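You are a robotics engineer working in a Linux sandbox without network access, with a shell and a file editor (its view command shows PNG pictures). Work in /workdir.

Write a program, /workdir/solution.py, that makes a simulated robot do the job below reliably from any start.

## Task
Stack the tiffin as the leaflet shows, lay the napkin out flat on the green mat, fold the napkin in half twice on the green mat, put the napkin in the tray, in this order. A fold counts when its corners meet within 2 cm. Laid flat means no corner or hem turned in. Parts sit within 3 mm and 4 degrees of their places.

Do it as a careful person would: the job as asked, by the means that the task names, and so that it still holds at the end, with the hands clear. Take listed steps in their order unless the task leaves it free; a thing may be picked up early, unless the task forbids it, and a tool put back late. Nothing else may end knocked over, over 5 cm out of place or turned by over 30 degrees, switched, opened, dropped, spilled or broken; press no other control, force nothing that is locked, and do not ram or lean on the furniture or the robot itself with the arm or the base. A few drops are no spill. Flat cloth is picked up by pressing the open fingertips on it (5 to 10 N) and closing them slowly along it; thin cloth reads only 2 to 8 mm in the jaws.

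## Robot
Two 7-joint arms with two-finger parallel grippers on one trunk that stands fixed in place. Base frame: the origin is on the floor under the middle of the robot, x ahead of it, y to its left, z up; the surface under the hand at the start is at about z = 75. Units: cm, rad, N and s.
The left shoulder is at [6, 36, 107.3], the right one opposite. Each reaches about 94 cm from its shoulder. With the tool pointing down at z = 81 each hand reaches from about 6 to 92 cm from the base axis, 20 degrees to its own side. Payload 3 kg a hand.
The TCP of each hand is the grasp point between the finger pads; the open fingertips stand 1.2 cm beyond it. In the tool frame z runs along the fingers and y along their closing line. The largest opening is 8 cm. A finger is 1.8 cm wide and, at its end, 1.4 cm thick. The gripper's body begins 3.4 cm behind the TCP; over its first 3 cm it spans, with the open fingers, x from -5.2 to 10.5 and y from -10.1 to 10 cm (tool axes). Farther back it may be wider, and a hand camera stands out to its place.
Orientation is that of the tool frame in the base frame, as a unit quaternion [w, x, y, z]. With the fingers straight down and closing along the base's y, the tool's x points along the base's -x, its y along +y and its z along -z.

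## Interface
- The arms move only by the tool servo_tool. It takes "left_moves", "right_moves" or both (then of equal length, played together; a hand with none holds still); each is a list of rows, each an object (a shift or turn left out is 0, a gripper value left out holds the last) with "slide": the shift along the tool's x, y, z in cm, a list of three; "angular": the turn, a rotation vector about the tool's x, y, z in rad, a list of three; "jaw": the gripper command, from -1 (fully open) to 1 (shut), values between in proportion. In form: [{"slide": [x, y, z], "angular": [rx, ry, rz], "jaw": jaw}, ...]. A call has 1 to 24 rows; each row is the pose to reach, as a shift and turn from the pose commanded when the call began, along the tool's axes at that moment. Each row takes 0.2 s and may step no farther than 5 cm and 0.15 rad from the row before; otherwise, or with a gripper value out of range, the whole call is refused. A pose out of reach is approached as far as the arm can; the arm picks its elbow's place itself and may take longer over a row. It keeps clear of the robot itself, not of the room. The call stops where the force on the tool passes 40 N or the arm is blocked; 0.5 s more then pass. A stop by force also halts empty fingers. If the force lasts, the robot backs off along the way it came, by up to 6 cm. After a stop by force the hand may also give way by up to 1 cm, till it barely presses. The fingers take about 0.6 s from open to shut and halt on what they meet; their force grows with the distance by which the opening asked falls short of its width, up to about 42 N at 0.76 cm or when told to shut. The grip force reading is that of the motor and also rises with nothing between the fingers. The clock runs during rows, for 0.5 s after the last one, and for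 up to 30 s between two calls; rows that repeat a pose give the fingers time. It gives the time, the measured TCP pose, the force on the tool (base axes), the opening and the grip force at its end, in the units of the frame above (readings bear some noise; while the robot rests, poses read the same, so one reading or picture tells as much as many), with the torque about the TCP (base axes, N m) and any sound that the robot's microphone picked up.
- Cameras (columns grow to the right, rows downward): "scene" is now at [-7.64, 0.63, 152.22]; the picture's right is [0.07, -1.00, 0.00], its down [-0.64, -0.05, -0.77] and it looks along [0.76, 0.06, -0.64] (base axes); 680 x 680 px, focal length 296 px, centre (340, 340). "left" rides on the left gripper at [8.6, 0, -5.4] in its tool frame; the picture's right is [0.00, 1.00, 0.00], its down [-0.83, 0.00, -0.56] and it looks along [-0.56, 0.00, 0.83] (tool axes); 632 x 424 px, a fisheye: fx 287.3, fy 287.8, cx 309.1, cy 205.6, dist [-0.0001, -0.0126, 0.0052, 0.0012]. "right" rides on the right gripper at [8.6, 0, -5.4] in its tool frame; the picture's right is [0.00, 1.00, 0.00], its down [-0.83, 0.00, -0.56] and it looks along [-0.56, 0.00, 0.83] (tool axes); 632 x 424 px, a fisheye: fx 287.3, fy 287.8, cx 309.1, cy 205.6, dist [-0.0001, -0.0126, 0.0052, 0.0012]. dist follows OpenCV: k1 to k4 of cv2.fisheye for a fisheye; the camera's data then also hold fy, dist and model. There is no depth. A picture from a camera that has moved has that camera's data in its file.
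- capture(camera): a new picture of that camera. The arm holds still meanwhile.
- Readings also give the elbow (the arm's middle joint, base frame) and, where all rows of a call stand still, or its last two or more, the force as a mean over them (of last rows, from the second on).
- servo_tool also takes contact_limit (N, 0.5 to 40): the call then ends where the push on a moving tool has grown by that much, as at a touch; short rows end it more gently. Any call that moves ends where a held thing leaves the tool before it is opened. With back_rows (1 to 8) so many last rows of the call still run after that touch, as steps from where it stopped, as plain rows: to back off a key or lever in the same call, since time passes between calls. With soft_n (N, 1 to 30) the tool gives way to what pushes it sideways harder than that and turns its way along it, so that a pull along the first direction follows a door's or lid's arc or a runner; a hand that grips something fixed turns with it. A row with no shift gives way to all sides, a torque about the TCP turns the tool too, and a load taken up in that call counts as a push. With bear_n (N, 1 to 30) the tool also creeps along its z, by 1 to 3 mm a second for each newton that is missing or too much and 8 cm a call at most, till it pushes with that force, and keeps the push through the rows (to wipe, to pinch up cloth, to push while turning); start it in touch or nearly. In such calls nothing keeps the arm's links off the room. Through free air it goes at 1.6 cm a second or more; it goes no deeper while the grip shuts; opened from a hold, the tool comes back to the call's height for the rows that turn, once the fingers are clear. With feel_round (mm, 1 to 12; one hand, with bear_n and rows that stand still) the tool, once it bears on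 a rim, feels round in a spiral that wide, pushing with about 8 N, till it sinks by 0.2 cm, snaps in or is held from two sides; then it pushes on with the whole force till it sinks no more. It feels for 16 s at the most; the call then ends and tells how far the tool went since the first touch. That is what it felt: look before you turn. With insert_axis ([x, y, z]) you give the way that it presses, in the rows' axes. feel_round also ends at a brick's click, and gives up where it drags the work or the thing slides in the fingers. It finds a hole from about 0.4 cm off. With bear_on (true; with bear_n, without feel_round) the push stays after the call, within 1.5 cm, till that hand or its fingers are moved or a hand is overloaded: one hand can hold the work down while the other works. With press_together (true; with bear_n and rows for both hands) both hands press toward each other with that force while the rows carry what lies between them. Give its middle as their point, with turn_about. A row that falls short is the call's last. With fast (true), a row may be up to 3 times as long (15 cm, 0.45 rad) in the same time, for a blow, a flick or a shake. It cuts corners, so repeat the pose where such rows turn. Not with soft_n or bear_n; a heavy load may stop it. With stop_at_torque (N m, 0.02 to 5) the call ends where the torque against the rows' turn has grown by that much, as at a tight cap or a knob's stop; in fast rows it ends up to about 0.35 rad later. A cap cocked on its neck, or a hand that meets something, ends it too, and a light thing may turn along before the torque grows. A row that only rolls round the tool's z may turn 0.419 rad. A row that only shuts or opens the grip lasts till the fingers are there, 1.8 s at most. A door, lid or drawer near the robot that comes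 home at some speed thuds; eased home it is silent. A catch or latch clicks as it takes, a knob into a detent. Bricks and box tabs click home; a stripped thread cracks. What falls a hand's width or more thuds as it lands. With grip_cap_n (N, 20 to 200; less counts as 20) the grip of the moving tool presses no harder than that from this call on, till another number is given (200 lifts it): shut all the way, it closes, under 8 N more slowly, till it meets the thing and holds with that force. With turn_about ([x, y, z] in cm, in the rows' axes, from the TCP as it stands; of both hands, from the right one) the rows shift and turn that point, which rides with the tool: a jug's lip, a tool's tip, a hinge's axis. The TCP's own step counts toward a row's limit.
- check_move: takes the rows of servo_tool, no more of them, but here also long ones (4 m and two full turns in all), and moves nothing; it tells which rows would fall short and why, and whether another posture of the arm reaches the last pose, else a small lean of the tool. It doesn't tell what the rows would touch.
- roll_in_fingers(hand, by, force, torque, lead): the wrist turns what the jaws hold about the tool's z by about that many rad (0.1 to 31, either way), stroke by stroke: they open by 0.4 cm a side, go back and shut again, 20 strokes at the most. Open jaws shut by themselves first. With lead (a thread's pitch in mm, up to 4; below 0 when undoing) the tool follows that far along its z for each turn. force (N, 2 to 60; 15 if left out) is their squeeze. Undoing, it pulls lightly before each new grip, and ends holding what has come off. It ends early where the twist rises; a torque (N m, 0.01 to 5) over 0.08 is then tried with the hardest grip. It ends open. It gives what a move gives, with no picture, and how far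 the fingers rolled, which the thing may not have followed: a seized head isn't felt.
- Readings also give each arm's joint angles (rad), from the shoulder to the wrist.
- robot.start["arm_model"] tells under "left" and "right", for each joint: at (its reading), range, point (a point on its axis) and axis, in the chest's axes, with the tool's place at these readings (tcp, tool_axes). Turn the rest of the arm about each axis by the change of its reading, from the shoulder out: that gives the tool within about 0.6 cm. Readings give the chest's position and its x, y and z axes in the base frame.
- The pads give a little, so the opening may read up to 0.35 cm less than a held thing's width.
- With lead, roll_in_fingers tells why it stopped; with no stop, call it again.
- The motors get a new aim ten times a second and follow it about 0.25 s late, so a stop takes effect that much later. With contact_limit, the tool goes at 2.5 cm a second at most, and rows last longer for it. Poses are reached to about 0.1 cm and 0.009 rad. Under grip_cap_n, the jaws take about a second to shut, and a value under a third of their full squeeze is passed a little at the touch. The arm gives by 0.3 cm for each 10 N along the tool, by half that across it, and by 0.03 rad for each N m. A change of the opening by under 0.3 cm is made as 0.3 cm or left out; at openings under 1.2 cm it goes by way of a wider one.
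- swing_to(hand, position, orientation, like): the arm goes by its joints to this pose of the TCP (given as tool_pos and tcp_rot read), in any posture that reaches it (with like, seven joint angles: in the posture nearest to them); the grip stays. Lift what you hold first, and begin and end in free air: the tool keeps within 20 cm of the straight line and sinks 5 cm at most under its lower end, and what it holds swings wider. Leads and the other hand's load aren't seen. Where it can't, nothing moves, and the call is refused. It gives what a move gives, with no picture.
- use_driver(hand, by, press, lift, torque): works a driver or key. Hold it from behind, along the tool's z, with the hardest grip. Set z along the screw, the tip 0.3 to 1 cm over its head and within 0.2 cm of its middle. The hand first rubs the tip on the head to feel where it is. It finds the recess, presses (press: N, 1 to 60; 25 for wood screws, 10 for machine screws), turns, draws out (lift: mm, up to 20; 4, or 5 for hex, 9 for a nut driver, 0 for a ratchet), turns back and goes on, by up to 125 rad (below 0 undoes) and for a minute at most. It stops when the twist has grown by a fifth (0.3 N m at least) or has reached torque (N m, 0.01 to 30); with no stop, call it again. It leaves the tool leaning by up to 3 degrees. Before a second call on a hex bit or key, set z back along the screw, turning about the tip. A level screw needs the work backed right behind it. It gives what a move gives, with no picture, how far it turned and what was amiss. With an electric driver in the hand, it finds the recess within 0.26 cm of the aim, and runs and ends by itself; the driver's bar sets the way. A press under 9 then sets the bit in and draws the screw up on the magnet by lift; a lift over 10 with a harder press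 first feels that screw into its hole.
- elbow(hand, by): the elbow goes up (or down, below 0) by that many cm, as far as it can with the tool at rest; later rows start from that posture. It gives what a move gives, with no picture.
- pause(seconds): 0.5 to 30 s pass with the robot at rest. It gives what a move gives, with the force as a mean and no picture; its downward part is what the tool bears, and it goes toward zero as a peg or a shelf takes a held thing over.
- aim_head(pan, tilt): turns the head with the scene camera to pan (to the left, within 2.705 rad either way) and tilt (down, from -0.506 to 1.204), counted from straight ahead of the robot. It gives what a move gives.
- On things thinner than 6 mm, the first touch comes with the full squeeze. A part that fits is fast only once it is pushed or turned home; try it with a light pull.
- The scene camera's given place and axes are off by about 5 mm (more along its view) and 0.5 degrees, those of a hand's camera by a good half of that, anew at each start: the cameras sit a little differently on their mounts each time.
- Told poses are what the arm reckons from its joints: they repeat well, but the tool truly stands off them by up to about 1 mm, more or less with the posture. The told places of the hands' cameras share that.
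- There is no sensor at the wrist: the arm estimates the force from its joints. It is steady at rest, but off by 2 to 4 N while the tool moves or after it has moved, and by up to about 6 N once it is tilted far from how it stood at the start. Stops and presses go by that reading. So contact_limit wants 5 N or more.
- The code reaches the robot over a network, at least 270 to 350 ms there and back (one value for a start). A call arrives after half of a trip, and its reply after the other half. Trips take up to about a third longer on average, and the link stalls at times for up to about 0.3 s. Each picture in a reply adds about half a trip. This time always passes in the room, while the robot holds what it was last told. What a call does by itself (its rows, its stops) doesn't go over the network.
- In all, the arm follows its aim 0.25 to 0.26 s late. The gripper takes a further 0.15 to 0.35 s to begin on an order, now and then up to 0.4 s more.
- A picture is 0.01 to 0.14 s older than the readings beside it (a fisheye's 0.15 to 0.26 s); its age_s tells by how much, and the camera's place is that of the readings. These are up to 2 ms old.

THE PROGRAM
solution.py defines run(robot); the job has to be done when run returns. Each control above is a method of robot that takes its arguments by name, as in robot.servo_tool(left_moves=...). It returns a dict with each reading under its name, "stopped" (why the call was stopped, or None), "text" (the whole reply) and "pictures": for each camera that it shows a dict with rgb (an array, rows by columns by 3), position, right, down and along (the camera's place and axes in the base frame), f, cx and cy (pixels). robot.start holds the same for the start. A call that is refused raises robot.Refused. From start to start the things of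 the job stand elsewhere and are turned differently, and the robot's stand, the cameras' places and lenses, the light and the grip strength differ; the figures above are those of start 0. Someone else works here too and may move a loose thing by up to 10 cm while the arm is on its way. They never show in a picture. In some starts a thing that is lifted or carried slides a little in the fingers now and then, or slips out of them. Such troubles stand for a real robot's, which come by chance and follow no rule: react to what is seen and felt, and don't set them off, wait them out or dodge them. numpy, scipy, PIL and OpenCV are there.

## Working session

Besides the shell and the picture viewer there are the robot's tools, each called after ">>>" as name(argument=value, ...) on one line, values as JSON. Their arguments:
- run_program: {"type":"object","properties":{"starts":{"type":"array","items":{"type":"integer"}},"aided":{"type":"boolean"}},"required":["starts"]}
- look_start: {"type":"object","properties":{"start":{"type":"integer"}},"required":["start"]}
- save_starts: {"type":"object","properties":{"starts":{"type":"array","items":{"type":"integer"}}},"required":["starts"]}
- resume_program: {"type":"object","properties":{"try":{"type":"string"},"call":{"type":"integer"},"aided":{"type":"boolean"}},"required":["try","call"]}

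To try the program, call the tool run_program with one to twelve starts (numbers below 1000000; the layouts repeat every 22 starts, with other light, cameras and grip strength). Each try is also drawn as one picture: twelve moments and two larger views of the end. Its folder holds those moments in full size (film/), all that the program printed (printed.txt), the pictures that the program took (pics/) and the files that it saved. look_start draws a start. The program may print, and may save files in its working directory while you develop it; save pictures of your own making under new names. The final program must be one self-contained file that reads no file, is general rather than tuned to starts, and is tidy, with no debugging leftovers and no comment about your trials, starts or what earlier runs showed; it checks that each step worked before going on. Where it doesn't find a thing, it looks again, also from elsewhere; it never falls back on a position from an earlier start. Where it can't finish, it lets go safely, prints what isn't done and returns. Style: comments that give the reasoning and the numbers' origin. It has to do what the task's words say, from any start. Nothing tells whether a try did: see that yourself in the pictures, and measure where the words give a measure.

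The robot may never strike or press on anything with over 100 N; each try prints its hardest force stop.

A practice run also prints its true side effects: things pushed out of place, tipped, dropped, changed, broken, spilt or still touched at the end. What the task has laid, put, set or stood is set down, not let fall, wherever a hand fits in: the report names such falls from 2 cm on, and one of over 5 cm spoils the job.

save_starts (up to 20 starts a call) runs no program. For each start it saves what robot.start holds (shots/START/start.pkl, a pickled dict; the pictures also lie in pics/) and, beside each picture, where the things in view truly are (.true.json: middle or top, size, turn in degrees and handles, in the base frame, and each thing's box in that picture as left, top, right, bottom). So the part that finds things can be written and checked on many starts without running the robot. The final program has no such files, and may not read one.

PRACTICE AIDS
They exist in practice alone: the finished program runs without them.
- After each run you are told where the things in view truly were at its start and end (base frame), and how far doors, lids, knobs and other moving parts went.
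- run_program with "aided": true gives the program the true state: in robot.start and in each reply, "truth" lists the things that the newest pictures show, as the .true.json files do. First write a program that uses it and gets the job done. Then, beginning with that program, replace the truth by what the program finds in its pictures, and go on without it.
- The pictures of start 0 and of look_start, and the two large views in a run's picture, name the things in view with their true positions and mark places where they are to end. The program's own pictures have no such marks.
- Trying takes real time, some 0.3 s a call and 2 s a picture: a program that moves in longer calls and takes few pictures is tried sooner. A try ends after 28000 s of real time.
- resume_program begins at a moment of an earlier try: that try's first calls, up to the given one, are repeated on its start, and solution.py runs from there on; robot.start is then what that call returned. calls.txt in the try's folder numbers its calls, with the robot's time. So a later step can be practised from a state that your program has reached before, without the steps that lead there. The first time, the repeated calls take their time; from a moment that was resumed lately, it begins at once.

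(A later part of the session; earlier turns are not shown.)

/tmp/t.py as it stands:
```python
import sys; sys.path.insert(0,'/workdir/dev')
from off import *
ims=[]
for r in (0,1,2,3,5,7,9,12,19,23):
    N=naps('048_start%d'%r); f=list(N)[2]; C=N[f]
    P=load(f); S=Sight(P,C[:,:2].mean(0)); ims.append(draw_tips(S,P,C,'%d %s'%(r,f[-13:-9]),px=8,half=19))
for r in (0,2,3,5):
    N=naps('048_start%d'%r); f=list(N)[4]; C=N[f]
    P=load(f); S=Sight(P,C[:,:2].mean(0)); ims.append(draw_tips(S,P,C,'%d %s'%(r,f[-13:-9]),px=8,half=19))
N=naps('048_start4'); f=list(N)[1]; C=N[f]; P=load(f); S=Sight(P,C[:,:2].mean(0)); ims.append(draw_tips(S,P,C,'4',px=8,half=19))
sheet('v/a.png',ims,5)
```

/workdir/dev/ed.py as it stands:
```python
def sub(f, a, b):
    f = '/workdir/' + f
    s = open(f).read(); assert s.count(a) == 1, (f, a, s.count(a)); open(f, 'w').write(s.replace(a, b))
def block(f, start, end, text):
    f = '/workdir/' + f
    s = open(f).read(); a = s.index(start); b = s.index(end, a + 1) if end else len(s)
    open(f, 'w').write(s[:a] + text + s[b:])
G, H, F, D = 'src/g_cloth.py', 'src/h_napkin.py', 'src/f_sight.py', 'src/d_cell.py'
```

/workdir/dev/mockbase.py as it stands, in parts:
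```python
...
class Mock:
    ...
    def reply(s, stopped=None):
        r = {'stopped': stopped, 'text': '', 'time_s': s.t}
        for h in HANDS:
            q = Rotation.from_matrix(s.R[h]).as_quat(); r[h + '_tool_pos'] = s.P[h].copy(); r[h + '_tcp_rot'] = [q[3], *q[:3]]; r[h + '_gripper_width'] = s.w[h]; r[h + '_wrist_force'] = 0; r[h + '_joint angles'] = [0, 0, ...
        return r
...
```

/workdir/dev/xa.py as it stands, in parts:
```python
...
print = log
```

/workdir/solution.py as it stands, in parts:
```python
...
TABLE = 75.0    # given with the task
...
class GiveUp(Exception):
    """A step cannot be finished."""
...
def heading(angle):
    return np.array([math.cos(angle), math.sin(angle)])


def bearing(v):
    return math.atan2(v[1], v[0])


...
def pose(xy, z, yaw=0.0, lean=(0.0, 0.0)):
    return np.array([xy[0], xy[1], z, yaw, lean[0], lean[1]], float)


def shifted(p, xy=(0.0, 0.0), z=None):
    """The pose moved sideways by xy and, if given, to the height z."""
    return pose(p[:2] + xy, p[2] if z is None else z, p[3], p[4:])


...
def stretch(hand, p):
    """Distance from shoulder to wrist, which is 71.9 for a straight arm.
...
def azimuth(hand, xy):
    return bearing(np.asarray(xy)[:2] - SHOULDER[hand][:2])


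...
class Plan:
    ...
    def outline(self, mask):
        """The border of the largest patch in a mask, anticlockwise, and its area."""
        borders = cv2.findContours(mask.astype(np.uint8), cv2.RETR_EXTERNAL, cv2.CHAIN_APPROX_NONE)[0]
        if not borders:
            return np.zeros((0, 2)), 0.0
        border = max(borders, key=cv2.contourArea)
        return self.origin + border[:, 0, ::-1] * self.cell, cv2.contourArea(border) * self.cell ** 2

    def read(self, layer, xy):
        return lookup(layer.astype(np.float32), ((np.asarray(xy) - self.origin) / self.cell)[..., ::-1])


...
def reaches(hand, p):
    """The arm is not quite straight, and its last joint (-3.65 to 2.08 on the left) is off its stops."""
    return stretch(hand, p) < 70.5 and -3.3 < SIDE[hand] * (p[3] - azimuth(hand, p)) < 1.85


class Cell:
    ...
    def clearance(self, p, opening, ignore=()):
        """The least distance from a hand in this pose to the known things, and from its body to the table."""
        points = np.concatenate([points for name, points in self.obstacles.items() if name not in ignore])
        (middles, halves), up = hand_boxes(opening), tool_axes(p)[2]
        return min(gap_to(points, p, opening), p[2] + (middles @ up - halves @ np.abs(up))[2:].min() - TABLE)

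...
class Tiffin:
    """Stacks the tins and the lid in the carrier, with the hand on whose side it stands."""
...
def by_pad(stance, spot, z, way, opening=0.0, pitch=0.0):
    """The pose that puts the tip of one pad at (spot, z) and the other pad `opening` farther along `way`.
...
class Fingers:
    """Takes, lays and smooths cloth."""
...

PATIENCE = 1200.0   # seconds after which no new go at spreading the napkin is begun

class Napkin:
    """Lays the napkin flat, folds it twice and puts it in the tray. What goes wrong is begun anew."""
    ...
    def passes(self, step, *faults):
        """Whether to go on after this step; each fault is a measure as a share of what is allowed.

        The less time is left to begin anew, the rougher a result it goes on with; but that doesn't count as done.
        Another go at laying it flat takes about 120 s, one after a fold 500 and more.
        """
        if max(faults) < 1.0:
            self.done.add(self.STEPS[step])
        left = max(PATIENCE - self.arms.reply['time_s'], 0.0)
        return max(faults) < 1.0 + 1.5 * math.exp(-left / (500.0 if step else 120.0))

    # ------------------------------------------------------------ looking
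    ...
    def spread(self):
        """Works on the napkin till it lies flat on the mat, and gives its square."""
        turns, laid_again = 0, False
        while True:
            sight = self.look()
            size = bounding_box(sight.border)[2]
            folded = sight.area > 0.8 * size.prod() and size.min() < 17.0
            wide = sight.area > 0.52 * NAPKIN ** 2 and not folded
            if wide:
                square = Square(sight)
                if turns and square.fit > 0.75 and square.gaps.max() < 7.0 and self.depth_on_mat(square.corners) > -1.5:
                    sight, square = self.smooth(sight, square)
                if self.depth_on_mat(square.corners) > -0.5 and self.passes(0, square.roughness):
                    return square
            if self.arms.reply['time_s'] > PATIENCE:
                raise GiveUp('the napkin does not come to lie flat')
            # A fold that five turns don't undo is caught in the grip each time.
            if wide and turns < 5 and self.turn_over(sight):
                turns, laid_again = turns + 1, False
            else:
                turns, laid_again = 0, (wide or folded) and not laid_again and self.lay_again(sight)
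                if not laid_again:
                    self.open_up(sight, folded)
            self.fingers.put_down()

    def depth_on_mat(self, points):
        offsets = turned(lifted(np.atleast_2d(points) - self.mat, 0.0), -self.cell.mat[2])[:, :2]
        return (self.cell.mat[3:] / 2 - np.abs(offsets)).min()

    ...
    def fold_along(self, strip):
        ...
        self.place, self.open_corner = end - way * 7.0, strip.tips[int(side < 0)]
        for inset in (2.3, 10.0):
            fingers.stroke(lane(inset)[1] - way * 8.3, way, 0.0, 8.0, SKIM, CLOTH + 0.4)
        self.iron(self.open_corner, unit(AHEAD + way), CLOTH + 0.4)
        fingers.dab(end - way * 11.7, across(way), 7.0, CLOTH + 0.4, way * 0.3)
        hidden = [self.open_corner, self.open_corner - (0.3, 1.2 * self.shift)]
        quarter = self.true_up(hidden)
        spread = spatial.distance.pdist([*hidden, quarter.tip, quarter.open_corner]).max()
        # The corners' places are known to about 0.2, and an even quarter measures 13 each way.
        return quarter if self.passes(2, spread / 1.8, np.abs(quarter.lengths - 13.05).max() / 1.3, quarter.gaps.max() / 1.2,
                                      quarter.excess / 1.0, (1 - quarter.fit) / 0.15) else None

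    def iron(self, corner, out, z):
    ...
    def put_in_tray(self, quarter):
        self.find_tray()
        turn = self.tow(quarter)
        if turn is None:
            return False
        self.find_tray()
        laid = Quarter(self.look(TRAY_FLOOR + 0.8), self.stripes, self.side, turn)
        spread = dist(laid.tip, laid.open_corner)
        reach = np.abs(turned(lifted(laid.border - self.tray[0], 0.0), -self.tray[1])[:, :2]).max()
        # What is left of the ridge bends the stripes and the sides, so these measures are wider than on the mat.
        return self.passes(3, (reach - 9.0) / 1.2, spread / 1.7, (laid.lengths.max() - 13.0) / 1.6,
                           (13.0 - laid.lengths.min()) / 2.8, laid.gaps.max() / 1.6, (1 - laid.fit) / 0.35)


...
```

View /workdir/v/a.png

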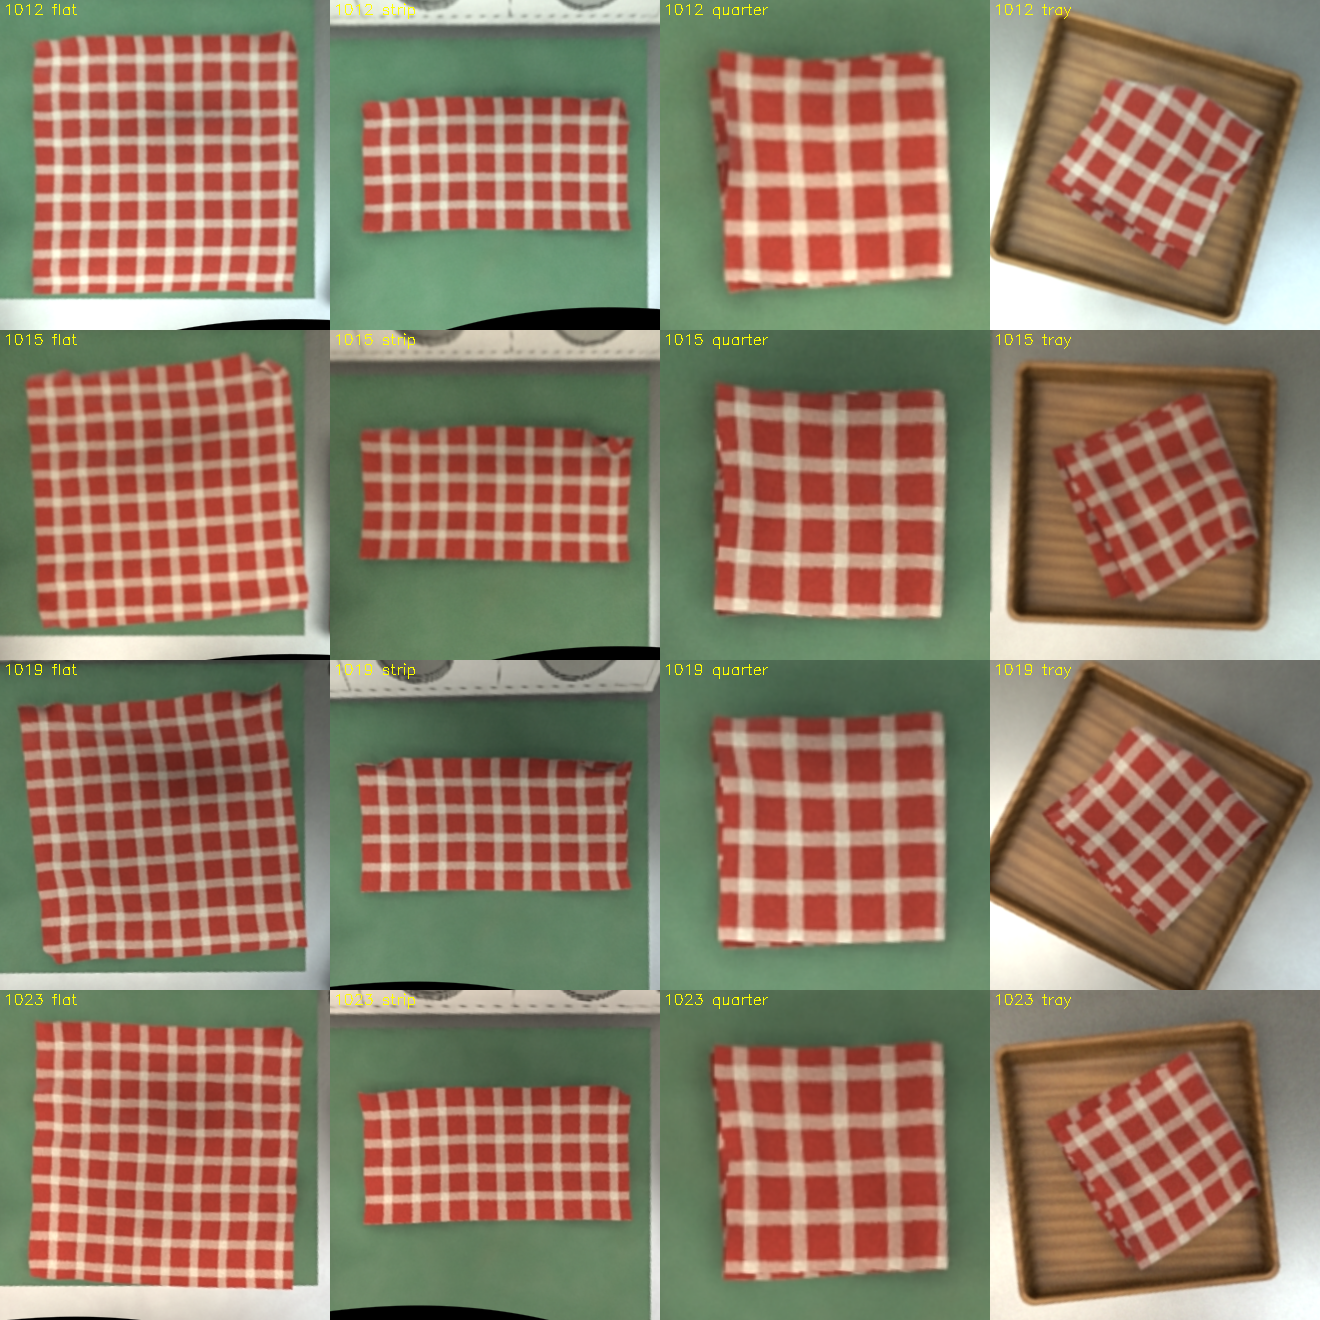

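View /workdir/v/b.png

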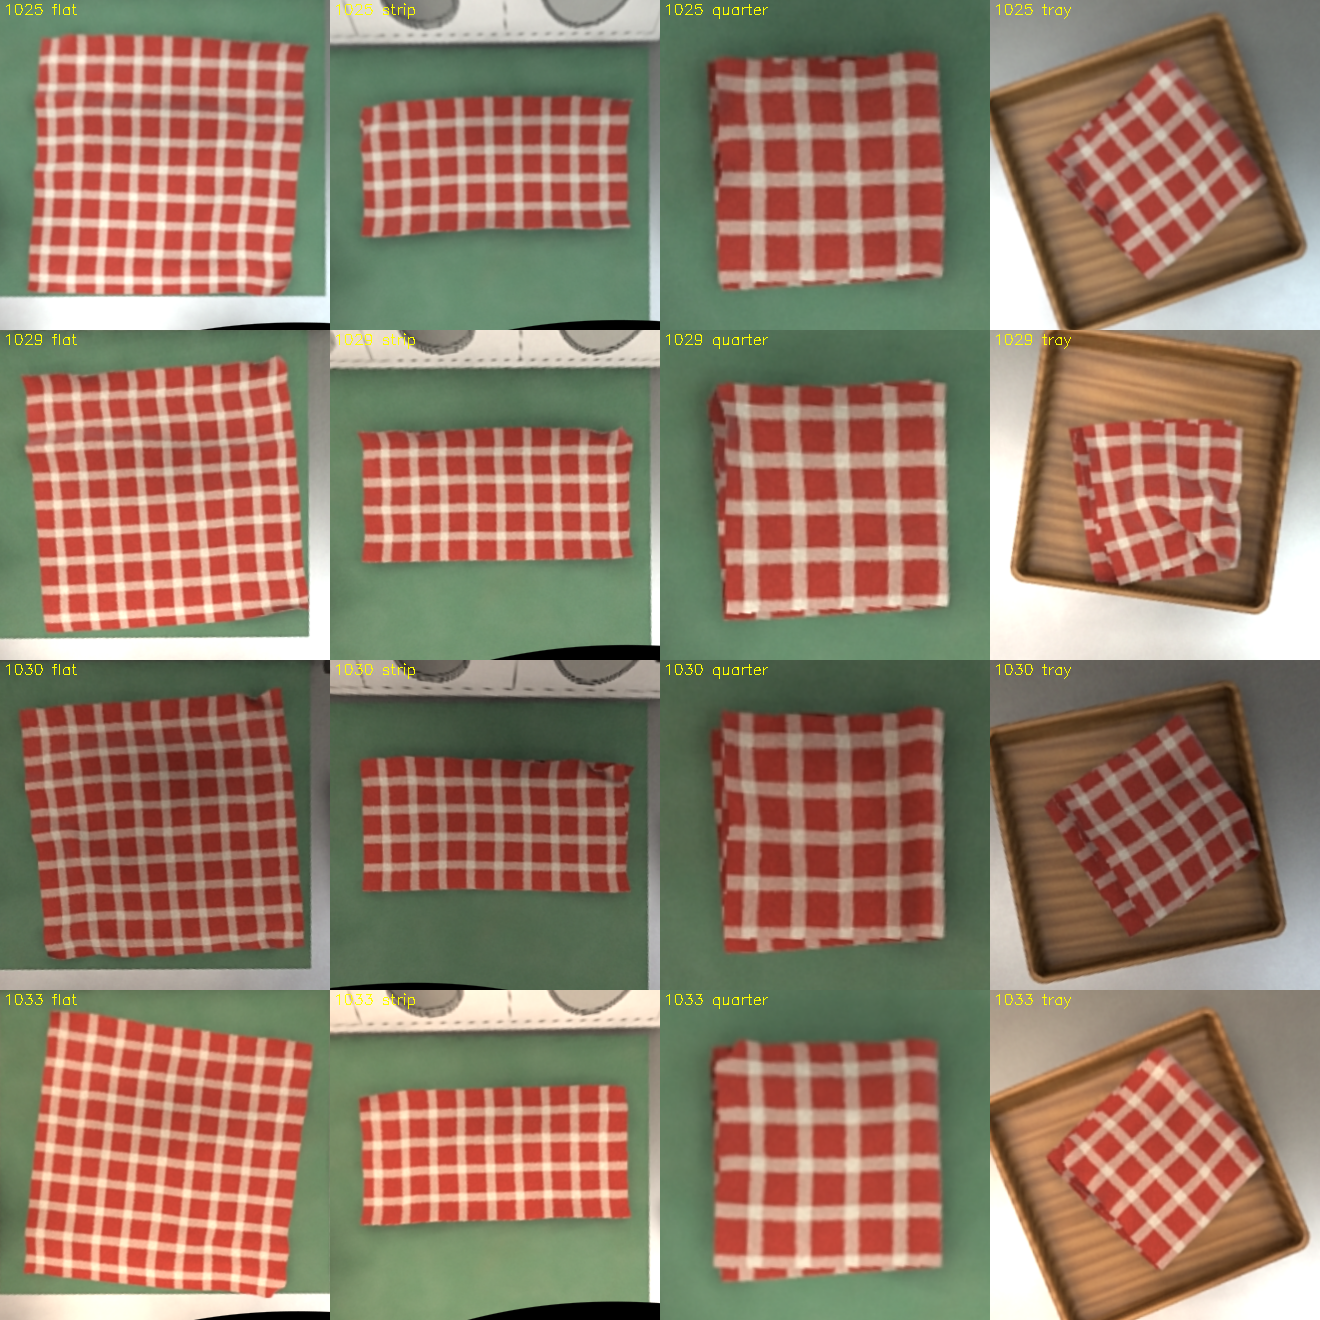

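```bash
cd /workdir; cat > /tmp/ed3.py <<'EOF'
exec(open('/workdir/dev/ed.py').read())
sub(H, "PATIENCE = 1200.0 ", "PATIENCE = 6000.0 ")
sub(H, """        left = max(PATIENCE - self.arms.reply['time_s'], 0.0)
        return max(faults) < 1.0 + 1.5 * math.exp(-left / (500.0 if step else 120.0))
""", """        return max(faults) < 1.0 + 1.5 * math.exp(-self.time_left() / (500.0 if step else 120.0))

    def time_left(self):
        return max(PATIENCE - self.arms.reply['time_s'], 0.0)
""")
sub(H, """                if self.depth_on_mat(square.corners) > -0.5 and self.passes(0, square.roughness):
                    return square
            if self.arms.reply['time_s'] > PATIENCE:
""", """                # Sheared to the right, it has to be folded from the left and towed in an arc, which tends to part
                # its layers; so while there is time it is rather turned over once more.
                straight = square.shear > -0.7 or self.time_left() < 600
                if straight and self.depth_on_mat(square.corners) > -0.5 and self.passes(0, square.roughness):
                    return square
            if not self.time_left():
""")
sub(H, """        # The corners' places are known to about 0.2, and an even quarter measures 13 each way.
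        return quarter if self.passes(2, spread / 1.8, np.abs(quarter.lengths - 13.05).max() / 1.3, quarter.gaps.max() / 1.2,
                                      quarter.excess / 1.0, (1 - quarter.fit) / 0.15) else None
""", """        # The corners' places are known to about 0.2. An even quarter measures 13 each way, but a pale stripe
        # along a fold is missing from its outline.
        return quarter if self.passes(2, spread / 1.8, np.abs(quarter.lengths - 13.05).max() / 1.55, quarter.gaps.max() / 1.2,
                                      quarter.excess / 1.25, (1 - quarter.fit) / 0.15) else None
""")
sub(H, "(1 - laid.fit) / 0.35)", "(1 - laid.fit) / 0.42)")
EOF
python3 /tmp/ed3.py; dev/mka.sh; cp solution.py /tmp/final_a.py; cat dev/mka.sh
cat > dev/xb.py <<'EOF'


_run = run
def run(robot):
    if not robot.start.get('truth'):
        return _run(robot)
    import os, re, traceback
    m = re.search(r'start(\d+)', os.getcwd()); start = int(m[1]) if m else 0
    def say(*a): print(*[np.round(x, 2) if isinstance(x, (np.ndarray, float)) else x for x in a])
    state = {'pushed': False}
    _put_on, _slide, _draw = Tiffin.put_on, Fingers.slide, Tiffin.draw_lid_nearer
    def slide(self, hand, p, shift):
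        r = _slide(self, hand, p, shift); say('slide', p, shift, r, 't', self.arms.reply['time_s']); return r
    def draw(self):
        plan = self.plan('lid'); say('draw', self.places['lid'], plan[0] if plan else None); _draw(self)
    def put_on(self, name):
        if self.arms.reply['time_s'] > 330: raise GiveUp('dev time')
        if name == 'lid' and not state['pushed']:
            state['pushed'] = True
            hand, xy = self.hand, self.places['lid']
            for length in (10.0, 8.0, 6.0):
                shift = heading((0.0, 0.35, 0.7, 0.2)[start % 4]) * length; out = bearing(shift)
                for lean in np.arange(0.0, 0.75, 0.1):
                    for turn in sorted(np.arange(-3.0, 1.7, 0.25), key=abs):
                        p = by_pad(pose((0, 0), 0, out + turn, heading(azimuth(hand, xy + shift)) * lean), xy - heading(out) * 2.6, TABLE + 1.4, heading(out))
                        if all(reaches(hand, q) and stretch(hand, q) < 70.0 and self.cell.clearance(q, 0.0, ignore=('lid',)) > 0.7 for q in (shifted(p, shift * s) for s in (0, 0.5, 1))):
                            say('push from', xy); Fingers(self.cell).slide(hand, p, shift); return False
        at = self.places[name]; r = _put_on(self, name); say('put_on', name, at, r, 't', self.arms.reply['time_s']); return r
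    def finish(self): raise GiveUp('dev end')
    Tiffin.put_on, Fingers.slide, Tiffin.draw_lid_nearer, Napkin.finish = put_on, slide, draw, finish
    _run(robot)
EOF
cd /tmp/mk; timeout 100 python3 t.py | tail -6; cd /workdir; dev/mka.sh xb; tail -5 solution.py | cut -c1-100; python3 -c "import ast;ast.parse(open('solution.py').read())"; grep -h "look_round" runs/076_start{184,199,178,180,182,185,186,188,190,192,197,217}/log.txt | grep " 3 {" | cut -c1-100
```

```text
#!/bin/bash
cd /workdir; cat src/*.py $(for x in "$@"; do echo dev/$x.py; done) > solution.py; python3 -c "import ast;ast.parse(open('solution.py').read())"; python3 -m pyflakes solution.py 2>/dev/null | head
False
right
right
giveup the napkin does not come to lie flat
False
    ('start', 'left', 'clear') (np.float64(-0.23), array([75.55, 12.  , 78.2 ,  1.1 , -0.05, -0.11]))
                            say('push from', xy); Fingers(self.cell).slide(hand, p, shift); return F
        at = self.places[name]; r = _put_on(self, name); say('put_on', name, at, r, 't', self.arms.r
    def finish(self): raise GiveUp('dev end')
    Tiffin.put_on, Fingers.slide, Tiffin.draw_lid_nearer, Napkin.finish = put_on, slide, draw, finis
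    _run(robot)
> look_round left True [58.3  27.04] -0.03 3 {'lid': ([91.71, 38.74])}
> look_round left True [58.3  27.01] -0.02 3 {'lid': ([89.76, 38.79])}
> look_round left True [58.31 27.04] -0.02 3 {'lid': ([89.81, 38.84])}
> look_round left True [58.31 27.01] -0.0 3 {'lid': ([90.21, 38.84])}
> look_round left True [58.32 27.02] -0.03 3 {'lid': ([89.81, 39.19])}
> look_round left True [58.33 27.02] -0.02 3 {'lid': ([89.41, 39.29])}
> look_round left True [58.33 27.05] -0.03 3 {'lid': ([89.46, 39.24])}
> look_round left True [58.3  27.01] -0.02 3 {'lid': ([89.61, 39.29])}
> look_round left True [58.31 27.01] -0.03 3 {'lid': ([89.81, 39.19])}
> look_round left True [58.3  27.01] -0.05 3 {'lid': ([89.71, 39.14])}
> look_round left True [58.38 17.09] -0.01 3 {'lid': ([92.15, 24.39])}
> look_round left True [58.36 17.09] -0.02 3 {'lid': ([92.1 , 24.39])}
> look_round left True [58.37 17.07] -0.02 3 {'lid': ([92.1 , 24.39])}
> look_round left True [58.38 17.08] 0.1 3 {'lid': ([92.1 , 24.39])}
> look_round left True [58.34 17.07] -0.03 3 {'lid': ([92.1 , 24.39])}
> look_round left True [58.37 17.08] -0.0 3 {'lid': ([92.1 , 24.39])}
> look_round left True [58.36 17.09] 0.02 3 {'lid': ([92.1 , 24.39])}
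> look_round left True [58.39 17.1 ] -0.06 3 {'lid': ([92.15, 24.39])}
> look_round left True [58.36 17.09] 0.03 3 {'lid': ([92.15, 24.39])}
> look_round left True [58.36 17.07] -0.01 3 {'lid': ([92.15, 24.39])}
> look_round left True [58.39 17.07] -0.03 3 {'lid': ([92.15, 24.34])}
> look_round left True [58.35 17.09] -0.03 3 {'lid': ([92.15, 24.34])}
> look_round left True [58.42 27.01] -0.14 3 {'lid': ([81.01, 40.52])}
```

>>> run_program(starts=[184,199,185,186,195,221,201,206], aided=true)

```text
start 184: the program ran to its end; ended at 341 s after 128 calls; force stops 0; side effects: none; picture: runs/079_start184/film.png
truly, at the start (base frame, cm): rice tin middle [56.4, 41.8, 77.3], turned -64.0 degrees; dal tin middle [71.3, 27.9, 77.3], turned -89.0 degrees; stew tin middle [71.3, 40.2, 77.3], turned -90.0 degrees; tiffin lid middle [85.7, 38.0, 76.7], turned -92.0 degrees; napkin middle [84.3, -33.9, 76.7], its own corners [[83.0, -24.0, 75.3], [88.5, -30.8, 75.1], [91.6, -40.3, 75.1], [76.8, -33.1, 75.1]], 26% lying open; green mat top [66.5, 2.5, 75.2], turned 90.0 degrees; tray top [61.4, -33.6, 75.5], turned -87.0 degrees; tiffin carrier middle [58.7, 27.0, 82.0], turned -90.0 degrees; tray middle [61.4, -33.6, 76.4], turned -87.0 degrees; tiffin leaflet middle [93.7, 4.5, 88.3], turned -90.0 degrees; spice scoop middle [59.0, 58.0, 75.5], turned -20.0 degrees
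truly, at the end (base frame, cm): rice tin middle [58.0, 26.9, 77.6], turned -59.0 degrees; dal tin middle [58.0, 27.0, 81.5], turned 84.0 degrees; stew tin middle [58.1, 27.0, 85.4], turned -77.0 degrees; tiffin lid middle [93.8, 33.9, 76.7], turned -91.0 degrees; napkin middle [84.3, -33.9, 76.7], its own corners [[83.0, -24.0, 75.3], [88.5, -30.8, 75.1], [91.6, -40.3, 75.1], [76.8, -33.1, 75.1]], 26% lying open; green mat top [66.5, 2.5, 75.2], turned 90.0 degrees; tray top [61.4, -33.6, 75.5], turned -87.0 degrees; salt cup middle [58.0, 66.5, 77.0], turned -90.0 degrees; turmeric cup middle [58.0, 75.5, 77.0], turned -90.0 degrees; spice scoop middle [59.0, 58.0, 75.5], turned -20.0 degrees; spice box lid middle [73.5, 69.0, 76.8], turned -90.0 degrees; spice box middle [66.0, 92.5, 77.3], turned -90.0 degrees; tray middle [61.4, -33.6, 76.4], turned -87.0 degrees
put_on rice tin [56.46 41.62] False t 81.4
put_on rice tin [56.41 41.77] True t 132.0
put_on dal tin [71.36 27.92] True t 166.3
put_on stew tin [71.26 40.02] True t 200.0
push from [85.71 37.97]
slide [ 8.243e+01  3.796e+01  7.793e+01 -2.750e+00  6.000e-01  1.000e-02] [10.  0.] False t 207.6
draw [93.66 33.87] None
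slide [90.33 34.13 77.87 -1.77  0.36 -0.16] [-13.66   3.05] True t 248.2
put_on lid [79.99 36.93] False t 254.3
draw [93.56 33.92] None
slide [90.23 34.18 77.87 -1.77  0.36 -0.16] [-13.67   3.03] True t 290.4
put_on lid [79.89 36.95] False t 296.5
draw [93.66 33.92] None
slide [90.33 34.18 77.87 -1.77  0.36 -0.16] [-13.67   3.01] True t 332.1
Giving up: dev time.
Not done, or not within measure: stacking the tiffin; laying the napkin flat; the first fold; the second fold; laying the folded napkin in the tray.

start 199: the program ran to its end; ended at 350 s after 134 calls; force stops 1, the hardest at 40 N; side effects: none; picture: runs/079_start199/film.png
truly, at the start (base frame, cm): rice tin middle [45.2, 27.4, 77.3], turned -92.0 degrees; dal tin middle [71.8, 16.8, 77.3], turned -92.0 degrees; stew tin middle [69.9, 31.5, 77.3], turned -76.0 degrees; tiffin lid middle [84.2, 28.3, 76.7], turned -78.0 degrees; napkin middle [84.4, -43.9, 76.7], its own corners [[83.0, -34.0, 75.3], [88.5, -40.8, 75.1], [91.6, -50.3, 75.1], [76.8, -43.1, 75.1]], 26% lying open; green mat top [66.6, -7.5, 75.2], turned 90.0 degrees; tray top [60.5, -39.4, 75.5], turned -93.0 degrees; tiffin carrier middle [58.7, 17.0, 82.0], turned -90.0 degrees; tray middle [60.5, -39.4, 76.4], turned -93.0 degrees; tiffin leaflet middle [93.7, -5.5, 88.3], turned -90.0 degrees
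truly, at the end (base frame, cm): rice tin middle [55.2, 15.2, 77.6], turned -82.0 degrees; dal tin middle [55.1, 15.1, 81.5], turned 21.0 degrees; stew tin middle [55.1, 15.1, 85.4], turned -56.0 degrees; tiffin lid middle [55.1, 15.2, 88.7], turned 2.0 degrees; napkin middle [84.4, -43.9, 76.7], its own corners [[83.0, -34.0, 75.3], [88.5, -40.8, 75.1], [91.6, -50.3, 75.1], [76.8, -43.1, 75.1]], 26% lying open; green mat top [66.6, -7.5, 75.2], turned 90.0 degrees; tray top [60.5, -39.4, 75.5], turned -93.0 degrees; turmeric cup middle [58.0, 65.5, 77.0], turned -90.0 degrees; salt cup middle [58.0, 56.5, 77.0], turned -90.0 degrees; spice box lid middle [73.5, 59.0, 76.8], turned -90.0 degrees; spice scoop middle [59.0, 48.0, 75.5], turned -20.0 degrees; spice box middle [66.0, 82.5, 77.3], turned -90.0 degrees; tray middle [60.5, -39.4, 76.4], turned -93.0 degrees; cardamom cup middle [58.0, 99.5, 77.0], turned -90.0 degrees; cumin cup middle [67.0, 99.5, 77.0], turned -90.0 degrees; spice box leaflet middle [93.4, 82.5, 88.3], turned -90.0 degrees
put_on rice tin [45.33 27.41] True t 100.9
put_on dal tin [71.93 16.91] True t 134.6
put_on stew tin [69.93 31.51] True t 163.7
push from [84.28 28.36]
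slide [ 8.116e+01  2.788e+01  7.790e+01 -5.000e-02  5.000e-01 -3.000e-02] [9.8  1.99] True t 180.9
draw [93.13 29.91] [ 9.313e+01  2.991e+01  7.800e+01 -3.070e+00  6.000e-01  4.000e-02]
slide [ 8.977e+01  3.014e+01  7.787e+01 -7.000e-02  4.000e-01 -3.000e-02] [-13.84  -2.1 ] True t 218.4
put_on lid [79.29 27.81] False t 224.4
draw [92.98 29.86] [ 9.298e+01  2.986e+01  7.800e+01 -3.070e+00  6.000e-01  4.000e-02]
slide [ 8.962e+01  3.010e+01  7.787e+01 -7.000e-02  4.000e-01 -3.000e-02] [-13.85  -2.07] True t 262.0
put_on lid [79.13 27.79] False t 268.5
draw [91.83 29.61] [ 9.183e+01  2.961e+01  7.800e+01 -3.070e+00  6.000e-01  4.000e-02]
slide [ 8.858e+01  2.985e+01  7.782e+01 -7.000e-02  3.000e-01 -2.000e-02] [-13.86  -2.  ] True t 307.1
put_on lid [77.97 27.61] True t 337.5
Giving up: dev end.
Not done, or not within measure: laying the napkin flat; the first fold; the second fold; laying the folded napkin in the tray.

start 185: the program ran to its end; ended at 291 s after 111 calls; force stops 0; side effects: none; picture: runs/079_start185/film.png
truly, at the start (base frame, cm): rice tin middle [54.0, 51.2, 77.3], turned -81.0 degrees; dal tin middle [71.9, 36.9, 77.3], turned -95.0 degrees; stew tin middle [67.6, 55.0, 77.3], turned -85.0 degrees; tiffin lid middle [86.3, 44.0, 76.7], turned -101.0 degrees; napkin middle [84.3, -23.9, 76.7], its own corners [[83.0, -14.0, 75.3], [88.5, -20.8, 75.1], [91.6, -30.3, 75.1], [76.8, -23.1, 75.1]], 26% lying open; green mat top [66.5, 12.5, 75.2], turned 90.0 degrees; tray top [60.3, -21.1, 75.5], turned -99.0 degrees; tiffin carrier middle [58.7, 37.0, 82.0], turned -90.0 degrees; tray middle [60.3, -21.1, 76.4], turned -99.0 degrees
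truly, at the end (base frame, cm): rice tin middle [58.1, 36.8, 77.6], turned -84.0 degrees; dal tin middle [58.1, 36.8, 81.5], turned 1.0 degrees; stew tin middle [58.1, 36.8, 85.4], turned -87.0 degrees; tiffin lid middle [58.1, 36.9, 88.7], turned -68.0 degrees; napkin middle [84.3, -23.9, 76.7], its own corners [[83.0, -14.0, 75.3], [88.5, -20.8, 75.1], [91.6, -30.3, 75.1], [76.8, -23.1, 75.1]], 26% lying open; green mat top [66.5, 12.5, 75.2], turned 90.0 degrees; tray top [60.3, -21.1, 75.5], turned -99.0 degrees; spice scoop middle [59.0, 68.0, 75.5], turned -20.0 degrees; salt cup middle [58.0, 76.5, 77.0], turned -90.0 degrees; turmeric cup middle [58.0, 85.5, 77.0], turned -90.0 degrees; spice box lid middle [73.5, 79.0, 76.8], turned -90.0 degrees; tiffin carrier middle [58.6, 36.8, 82.0], turned -90.0 degrees
put_on rice tin [54.1  51.21] True t 103.7
put_on dal tin [72.   37.06] True t 137.1
put_on stew tin [67.6  54.91] True t 166.7
push from [86.35 44.11]
slide [ 8.333e+01  4.315e+01  7.790e+01 -1.400e+00  5.000e-01  6.000e-02] [7.51 2.74] True t 182.3
draw [93.65 46.71] None
slide [90.22 46.51 77.9   1.37  0.48 -0.14] [-13.98   0.7 ] True t 226.1
put_on lid [79.67 47.41] False t 234.8
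draw [83.6  47.01] [83.6  47.01 78.   -0.6   0.   -0.  ]
put_on lid [83.6  47.01] True t 278.1
Giving up: dev end.
Not done, or not within measure: laying the napkin flat; the first fold; the second fold; laying the folded napkin in the tray.

start 186: the program ran to its end; ended at 337 s after 136 calls; force stops 0; side effects: none; picture: runs/079_start186/film.png
truly, at the start (base frame, cm): rice tin middle [44.8, 36.0, 77.3], turned -104.0 degrees; dal tin middle [71.4, 27.9, 77.3], turned -87.0 degrees; stew tin middle [64.9, 40.9, 77.3], turned -107.0 degrees; tiffin lid middle [81.0, 39.8, 76.7], turned -93.0 degrees; napkin middle [84.3, -33.9, 76.7], its own corners [[83.0, -24.0, 75.3], [88.5, -30.8, 75.1], [91.6, -40.3, 75.1], [76.8, -33.1, 75.1]], 26% lying open; green mat top [66.5, 2.5, 75.2], turned 90.0 degrees; tray top [56.2, -30.4, 75.5], turned -97.0 degrees; tiffin carrier middle [58.7, 27.0, 82.0], turned -90.0 degrees; tray middle [56.2, -30.4, 76.4], turned -97.0 degrees
truly, at the end (base frame, cm): rice tin middle [58.3, 27.3, 77.6], turned -109.0 degrees; dal tin middle [58.3, 27.3, 81.5], turned -5.0 degrees; stew tin middle [58.4, 27.3, 85.4], turned -111.0 degrees; tiffin lid middle [58.4, 27.3, 88.7], turned -77.0 degrees; napkin middle [84.3, -33.9, 76.7], its own corners [[83.0, -24.0, 75.3], [88.5, -30.8, 75.1], [91.6, -40.3, 75.1], [76.8, -33.1, 75.1]], 26% lying open; green mat top [66.5, 2.5, 75.2], turned 90.0 degrees; tray top [56.2, -30.4, 75.5], turned -97.0 degrees; salt cup middle [58.0, 66.5, 77.0], turned -90.0 degrees; turmeric cup middle [58.0, 75.5, 77.0], turned -90.0 degrees; spice scoop middle [59.0, 58.0, 75.5], turned -20.0 degrees; spice box lid middle [73.5, 69.0, 76.8], turned -90.0 degrees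; spice box middle [66.0, 92.5, 77.3], turned -90.0 degrees; tray middle [56.2, -30.4, 76.4], turned -97.0 degrees
put_on rice tin [44.9  36.03] False t 81.2
put_on rice tin [44.5  35.78] True t 131.2
put_on dal tin [71.45 28.03] True t 163.0
put_on stew tin [64.95 40.88] False t 166.8
put_on stew tin [58.9  47.03] True t 214.2
push from [81.   39.78]
slide [7.877e+01 3.808e+01 7.776e+01 7.000e-01 2.000e-01 2.000e-02] [7.65 6.44] True t 233.5
draw [88.5  45.78] [ 8.850e+01  4.578e+01  7.800e+01 -2.940e+00  3.900e-01  8.000e-02]
slide [ 8.550e+01  4.543e+01  7.768e+01 -1.300e-01  1.000e-01  1.000e-02] [-10.9  -8.2] True t 268.1
put_on lid [77.6  37.58] False t 283.8
draw [77.55 37.53] [77.55 37.53 78.   -0.34  0.   -0.  ]
put_on lid [77.55 37.53] True t 323.8
Giving up: dev end.
Not done, or not within measure: laying the napkin flat; the first fold; the second fold; laying the folded napkin in the tray.

start 195: the program ran to its end; ended at 269 s after 105 calls; force stops 0; side effects: none; picture: runs/079_start195/film.png
truly, at the start (base frame, cm): rice tin middle [54.1, 61.7, 77.3], turned -89.0 degrees; dal tin middle [72.6, 47.0, 77.3], turned -90.0 degrees; stew tin middle [66.7, 62.5, 77.3], turned -98.0 degrees; tiffin lid middle [79.9, 61.8, 76.7], turned -96.0 degrees; napkin middle [84.3, -13.9, 76.7], its own corners [[83.0, -4.0, 75.3], [88.5, -10.9, 75.1], [91.6, -20.3, 75.1], [76.7, -13.1, 75.1]], 26% lying open; green mat top [66.5, 22.5, 75.2], turned 90.0 degrees; tray top [54.8, -12.6, 75.5], turned -121.0 degrees; tiffin carrier middle [58.7, 47.0, 82.0], turned -90.0 degrees; tray middle [54.8, -12.6, 76.4], turned -121.0 degrees; spice scoop middle [59.1, 78.0, 75.5], turned -20.0 degrees
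truly, at the end (base frame, cm): rice tin middle [58.0, 47.0, 77.6], turned -89.0 degrees; dal tin middle [57.9, 47.0, 81.5], turned 176.0 degrees; stew tin middle [57.8, 47.0, 85.4], turned -99.0 degrees; tiffin lid middle [57.8, 47.0, 88.7], turned -86.0 degrees; napkin middle [84.3, -13.9, 76.7], its own corners [[83.0, -4.0, 75.3], [88.5, -10.9, 75.1], [91.6, -20.3, 75.1], [76.7, -13.1, 75.1]], 26% lying open; green mat top [66.5, 22.5, 75.2], turned 90.0 degrees; tray top [54.8, -12.6, 75.5], turned -121.0 degrees; spice scoop middle [59.1, 78.0, 75.5], turned -20.0 degrees; tiffin carrier middle [58.6, 47.0, 82.0], turned -91.0 degrees; salt cup middle [58.1, 86.5, 77.0], turned -90.0 degrees; spice box lid middle [73.5, 89.0, 76.8], turned -90.0 degrees; turmeric cup middle [58.1, 95.5, 77.0], turned -90.0 degrees
put_on rice tin [54.11 61.83] True t 105.2
put_on dal tin [72.46 47.18] True t 142.8
put_on stew tin [66.66 62.58] True t 175.8
push from [79.86 61.88]
slide [76.77 61.18 77.9  -0.3   0.47  0.16] [9.8  1.99] True t 192.3
draw [88.16 63.53] None
slide [85.07 62.49 77.82 -2.18  0.28  0.1 ] [-10.65  -6.05] True t 228.7
put_on lid [77.51 57.48] True t 256.8
Giving up: dev end.
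Not done, or not within measure: laying the napkin flat; the first fold; the second fold; laying the folded napkin in the tray.

start 221: the program ran to its end; ended at 347 s after 130 calls; force stops 0; side effects: none; picture: runs/079_start221/film.png
truly, at the start (base frame, cm): rice tin middle [45.2, 27.4, 77.3], turned -92.0 degrees; dal tin middle [71.8, 16.8, 77.3], turned -92.0 degrees; stew tin middle [69.9, 31.5, 77.3], turned -76.0 degrees; tiffin lid middle [84.2, 28.3, 76.7], turned -78.0 degrees; napkin middle [84.4, -43.9, 76.7], its own corners [[83.0, -34.0, 75.3], [88.5, -40.8, 75.1], [91.6, -50.3, 75.1], [76.8, -43.1, 75.1]], 26% lying open; green mat top [66.6, -7.5, 75.2], turned 90.0 degrees; tray top [60.5, -39.4, 75.5], turned -93.0 degrees; tiffin carrier middle [58.7, 17.0, 82.0], turned -90.0 degrees; spice scoop middle [59.0, 48.0, 75.5], turned -20.0 degrees; tray middle [60.5, -39.4, 76.4], turned -93.0 degrees; salt cup middle [58.0, 56.5, 77.0], turned -90.0 degrees
truly, at the end (base frame, cm): rice tin middle [57.0, 17.1, 77.6], turned -141.0 degrees; dal tin middle [57.0, 17.2, 81.5], turned 21.0 degrees; stew tin middle [57.1, 17.2, 85.4], turned -66.0 degrees; tiffin lid middle [80.2, 28.6, 76.7], turned -76.0 degrees; napkin middle [84.4, -43.9, 76.7], its own corners [[83.0, -34.0, 75.3], [88.5, -40.8, 75.1], [91.6, -50.3, 75.1], [76.8, -43.1, 75.1]], 26% lying open; green mat top [66.6, -7.5, 75.2], turned 90.0 degrees; tray top [60.5, -39.4, 75.5], turned -93.0 degrees; turmeric cup middle [58.0, 65.5, 77.0], turned -90.0 degrees; salt cup middle [58.0, 56.5, 77.0], turned -90.0 degrees; spice box lid middle [73.5, 59.0, 76.8], turned -90.0 degrees; spice scoop middle [59.0, 48.0, 75.5], turned -20.0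 degrees; spice box middle [66.0, 82.5, 77.3], turned -90.0 degrees; tray middle [60.5, -39.4, 76.4], turned -93.0 degrees; cardamom cup middle [58.0, 99.5, 77.0], turned -90.0 degrees; cumin cup middle [67.0, 99.5, 77.0], turned -90.0 degrees; spice box leaflet middle [93.4, 82.5, 88.3], turned -90.0 degrees
put_on rice tin [45.37 27.34] False t 82.3
put_on rice tin [34.27 25.74] True t 136.6
put_on dal tin [71.87 16.89] True t 180.5
put_on stew tin [69.92 31.49] False t 194.6
put_on stew tin [61.27 31.94] True t 240.5
push from [84.27 28.34]
slide [ 8.136e+01  2.748e+01  7.787e+01  3.500e-01  4.000e-01 -2.000e-02] [9.39 3.43] True t 259.1
draw [93.12 31.74] [ 9.312e+01  3.174e+01  7.800e+01 -3.070e+00  6.000e-01  4.000e-02]
slide [ 8.976e+01  3.191e+01  7.787e+01 -5.000e-02  4.000e-01 -2.000e-02] [-13.5  -3.7] True t 295.9
put_on lid [79.62 28.04] False t 325.4
draw [80.17 28.59] [80.17 28.59 78.   -0.86  0.   -0.  ]
Giving up: dev time.
Not done, or not within measure: stacking the tiffin; laying the napkin flat; the first fold; the second fold; laying the folded napkin in the tray.

start 201: the program ran to its end; ended at 257 s after 101 calls; force stops 0; side effects: none; picture: runs/079_start201/film.png
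truly, at the start (base frame, cm): rice tin middle [53.2, 43.3, 77.3], turned -68.0 degrees; dal tin middle [71.3, 28.1, 77.3], turned -91.0 degrees; stew tin middle [69.2, 44.3, 77.3], turned -98.0 degrees; tiffin lid middle [86.0, 34.3, 76.7], turned -83.0 degrees; napkin middle [84.3, -33.9, 76.7], its own corners [[83.0, -24.0, 75.3], [88.5, -30.8, 75.1], [91.6, -40.3, 75.1], [76.8, -33.1, 75.1]], 26% lying open; green mat top [66.5, 2.5, 75.2], turned 90.0 degrees; tray top [59.9, -28.2, 75.5], turned -92.0 degrees; tiffin carrier middle [58.7, 27.0, 82.0], turned -90.0 degrees; tray middle [59.9, -28.2, 76.4], turned -92.0 degrees; tiffin leaflet middle [93.7, 4.5, 88.3], turned -90.0 degrees; spice scoop middle [59.0, 58.0, 75.5], turned -20.0 degrees
truly, at the end (base frame, cm): rice tin middle [57.9, 27.0, 77.6], turned -76.0 degrees; dal tin middle [57.9, 27.0, 81.5], turned -3.0 degrees; stew tin middle [58.0, 27.1, 85.4], turned -107.0 degrees; tiffin lid middle [58.0, 27.1, 88.7], turned -33.0 degrees; napkin middle [84.3, -33.9, 76.7], its own corners [[83.0, -24.0, 75.3], [88.5, -30.8, 75.1], [91.6, -40.3, 75.1], [76.8, -33.1, 75.1]], 26% lying open; green mat top [66.5, 2.5, 75.2], turned 90.0 degrees; tray top [59.9, -28.2, 75.5], turned -92.0 degrees; salt cup middle [58.0, 66.5, 77.0], turned -90.0 degrees; turmeric cup middle [58.0, 75.5, 77.0], turned -90.0 degrees; spice scoop middle [59.0, 58.0, 75.5], turned -20.0 degrees; spice box lid middle [73.5, 69.0, 76.8], turned -90.0 degrees; spice box middle [66.0, 92.5, 77.3], turned -90.0 degrees
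put_on rice tin [53.13 43.24] True t 101.0
put_on dal tin [71.18 28.04] True t 133.6
put_on stew tin [69.08 44.29] True t 162.4
push from [85.88 34.19]
slide [82.97 33.29 77.87 -1.15  0.4   0.  ] [7.51 2.74] True t 178.4
draw [93.53 36.94] [ 9.353e+01  3.694e+01  7.800e+01 -3.200e+00  6.000e-01 -4.000e-02]
slide [9.016e+01 3.690e+01 7.787e+01 1.000e-02 4.000e-01 0.000e+00] [-13.99   0.56] True t 217.6
put_on lid [79.54 37.5 ] True t 243.8
Giving up: dev end.
Not done, or not within measure: laying the napkin flat; the first fold; the second fold; laying the folded napkin in the tray.

start 206: the program ran to its end; ended at 339 s after 133 calls; force stops 0; side effects: none; picture: runs/079_start206/film.png
truly, at the start (base frame, cm): rice tin middle [56.4, 41.8, 77.3], turned -64.0 degrees; dal tin middle [71.3, 27.9, 77.3], turned -89.0 degrees; stew tin middle [71.3, 40.1, 77.3], turned -90.0 degrees; tiffin lid middle [85.7, 38.0, 76.7], turned -92.0 degrees; napkin middle [84.3, -33.9, 76.7], its own corners [[83.0, -24.0, 75.3], [88.5, -30.9, 75.1], [91.6, -40.3, 75.1], [76.7, -33.1, 75.1]], 26% lying open; green mat top [66.5, 2.5, 75.2], turned 90.0 degrees; tray top [61.4, -33.6, 75.5], turned -87.0 degrees; tiffin carrier middle [58.7, 27.0, 82.0], turned -90.0 degrees; tray middle [61.4, -33.6, 76.4], turned -87.0 degrees; tiffin leaflet middle [93.7, 4.5, 88.3], turned -90.0 degrees
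truly, at the end (base frame, cm): rice tin middle [57.9, 27.1, 77.6], turned -74.0 degrees; dal tin middle [58.0, 27.1, 81.5], turned 153.0 degrees; stew tin middle [57.9, 27.2, 85.4], turned -79.0 degrees; tiffin lid middle [58.0, 27.1, 88.7], turned -60.0 degrees; napkin middle [84.3, -33.9, 76.7], its own corners [[83.0, -24.0, 75.3], [88.5, -30.9, 75.1], [91.6, -40.3, 75.1], [76.7, -33.1, 75.1]], 26% lying open; green mat top [66.5, 2.5, 75.2], turned 90.0 degrees; tray top [61.4, -33.6, 75.5], turned -87.0 degrees; salt cup middle [58.1, 66.5, 77.0], turned -90.0 degrees; turmeric cup middle [58.1, 75.5, 77.0], turned -90.0 degrees; spice scoop middle [59.1, 58.0, 75.5], turned -20.0 degrees; spice box lid middle [73.5, 69.0, 76.8], turned -90.0 degrees; spice box middle [66.0, 92.5, 77.3], turned -90.0 degrees; tray middle [61.4, -33.6, 76.4], turned -87.0 degrees
put_on rice tin [56.36 41.73] True t 100.7
put_on dal tin [71.31 27.98] False t 115.1
put_on dal tin [71.26 27.53] False t 148.9
put_on dal tin [76.06 19.83] True t 213.2
put_on stew tin [71.21 40.13] True t 242.1
push from [85.66 38.03]
slide [8.31e+01 3.63e+01 7.79e+01 7.00e-01 5.00e-01 5.00e-02] [7.65 6.44] True t 262.3
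draw [93.06 43.93] [93.06 43.93 78.   -2.94  0.59  0.12]
slide [8.970e+01 4.362e+01 7.787e+01 9.000e-02 4.000e-01 4.000e-02] [-12.93  -5.38] True t 299.3
put_on lid [80.13 38.55] True t 325.5
Giving up: dev end.
Not done, or not within measure: laying the napkin flat; the first fold; the second fold; laying the folded napkin in the tray.
```

```bash
cd /workdir; cp /tmp/final_a.py solution.py; awk '$0 ~ /./' runs/079_start199/calls.txt | sed -n '66,118p' | cut -c1-150; echo; sed -n '74,100p' runs/079_start184/calls.txt | cut -c1-150
```

```text
66 172.1 s servo_tool
67 173.6 s servo_tool
68 175.0 s servo_tool
69 179.2 s servo_tool
70 180.9 s servo_tool
71 182.3 s servo_tool
72 186.6 s servo_tool
73 187.0 s capture
74 190.6 s servo_tool
75 191.0 s capture
76 194.5 s servo_tool
77 195.0 s capture
78 204.6 s servo_tool
79 207.0 s servo_tool
80 209.2 s servo_tool
81 210.6 s servo_tool
82 216.3 s servo_tool
83 218.4 s servo_tool
84 219.9 s servo_tool
85 224.4 s servo_tool
86 224.7 s capture
87 226.4 s servo_tool
88 231.1 s servo_tool
89 231.4 s capture
90 235.0 s servo_tool
91 235.4 s capture
92 238.8 s servo_tool
93 239.1 s capture
94 249.0 s servo_tool
95 251.4 s servo_tool
96 253.7 s servo_tool
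97 255.2 s servo_tool
98 260.9 s servo_tool
99 262.0 s servo_tool
100 263.9 s servo_tool
101 268.5 s servo_tool
102 268.9 s capture
103 270.5 s servo_tool
104 275.4 s servo_tool
105 275.8 s capture
106 279.4 s servo_tool
107 279.8 s capture
108 283.2 s servo_tool
109 283.6 s capture
110 293.4 s servo_tool
111 295.8 s servo_tool
112 297.9 s servo_tool
113 299.4 s servo_tool
114 305.1 s servo_tool
115 307.1 s servo_tool
116 308.7 s servo_tool
117 313.2 s servo_tool
118 313.6 s capture

74 186.6 s servo_tool
75 192.2 s servo_tool
76 196.2 s servo_tool
77 198.0 s servo_tool
78 200.0 s servo_tool
79 200.3 s capture
80 205.8 s servo_tool
81 207.6 s servo_tool
82 209.0 s servo_tool
83 214.7 s servo_tool
84 218.4 s servo_tool
85 218.7 s capture
86 222.3 s servo_tool
87 222.6 s capture
88 226.2 s servo_tool
89 226.5 s capture
90 234.6 s servo_tool
91 237.0 s servo_tool
92 239.2 s servo_tool
93 240.6 s servo_tool
94 246.2 s servo_tool
95 248.2 s servo_tool
96 249.7 s servo_tool
97 254.3 s servo_tool
98 254.7 s capture
99 260.1 s servo_tool
100 260.4 s capture
```

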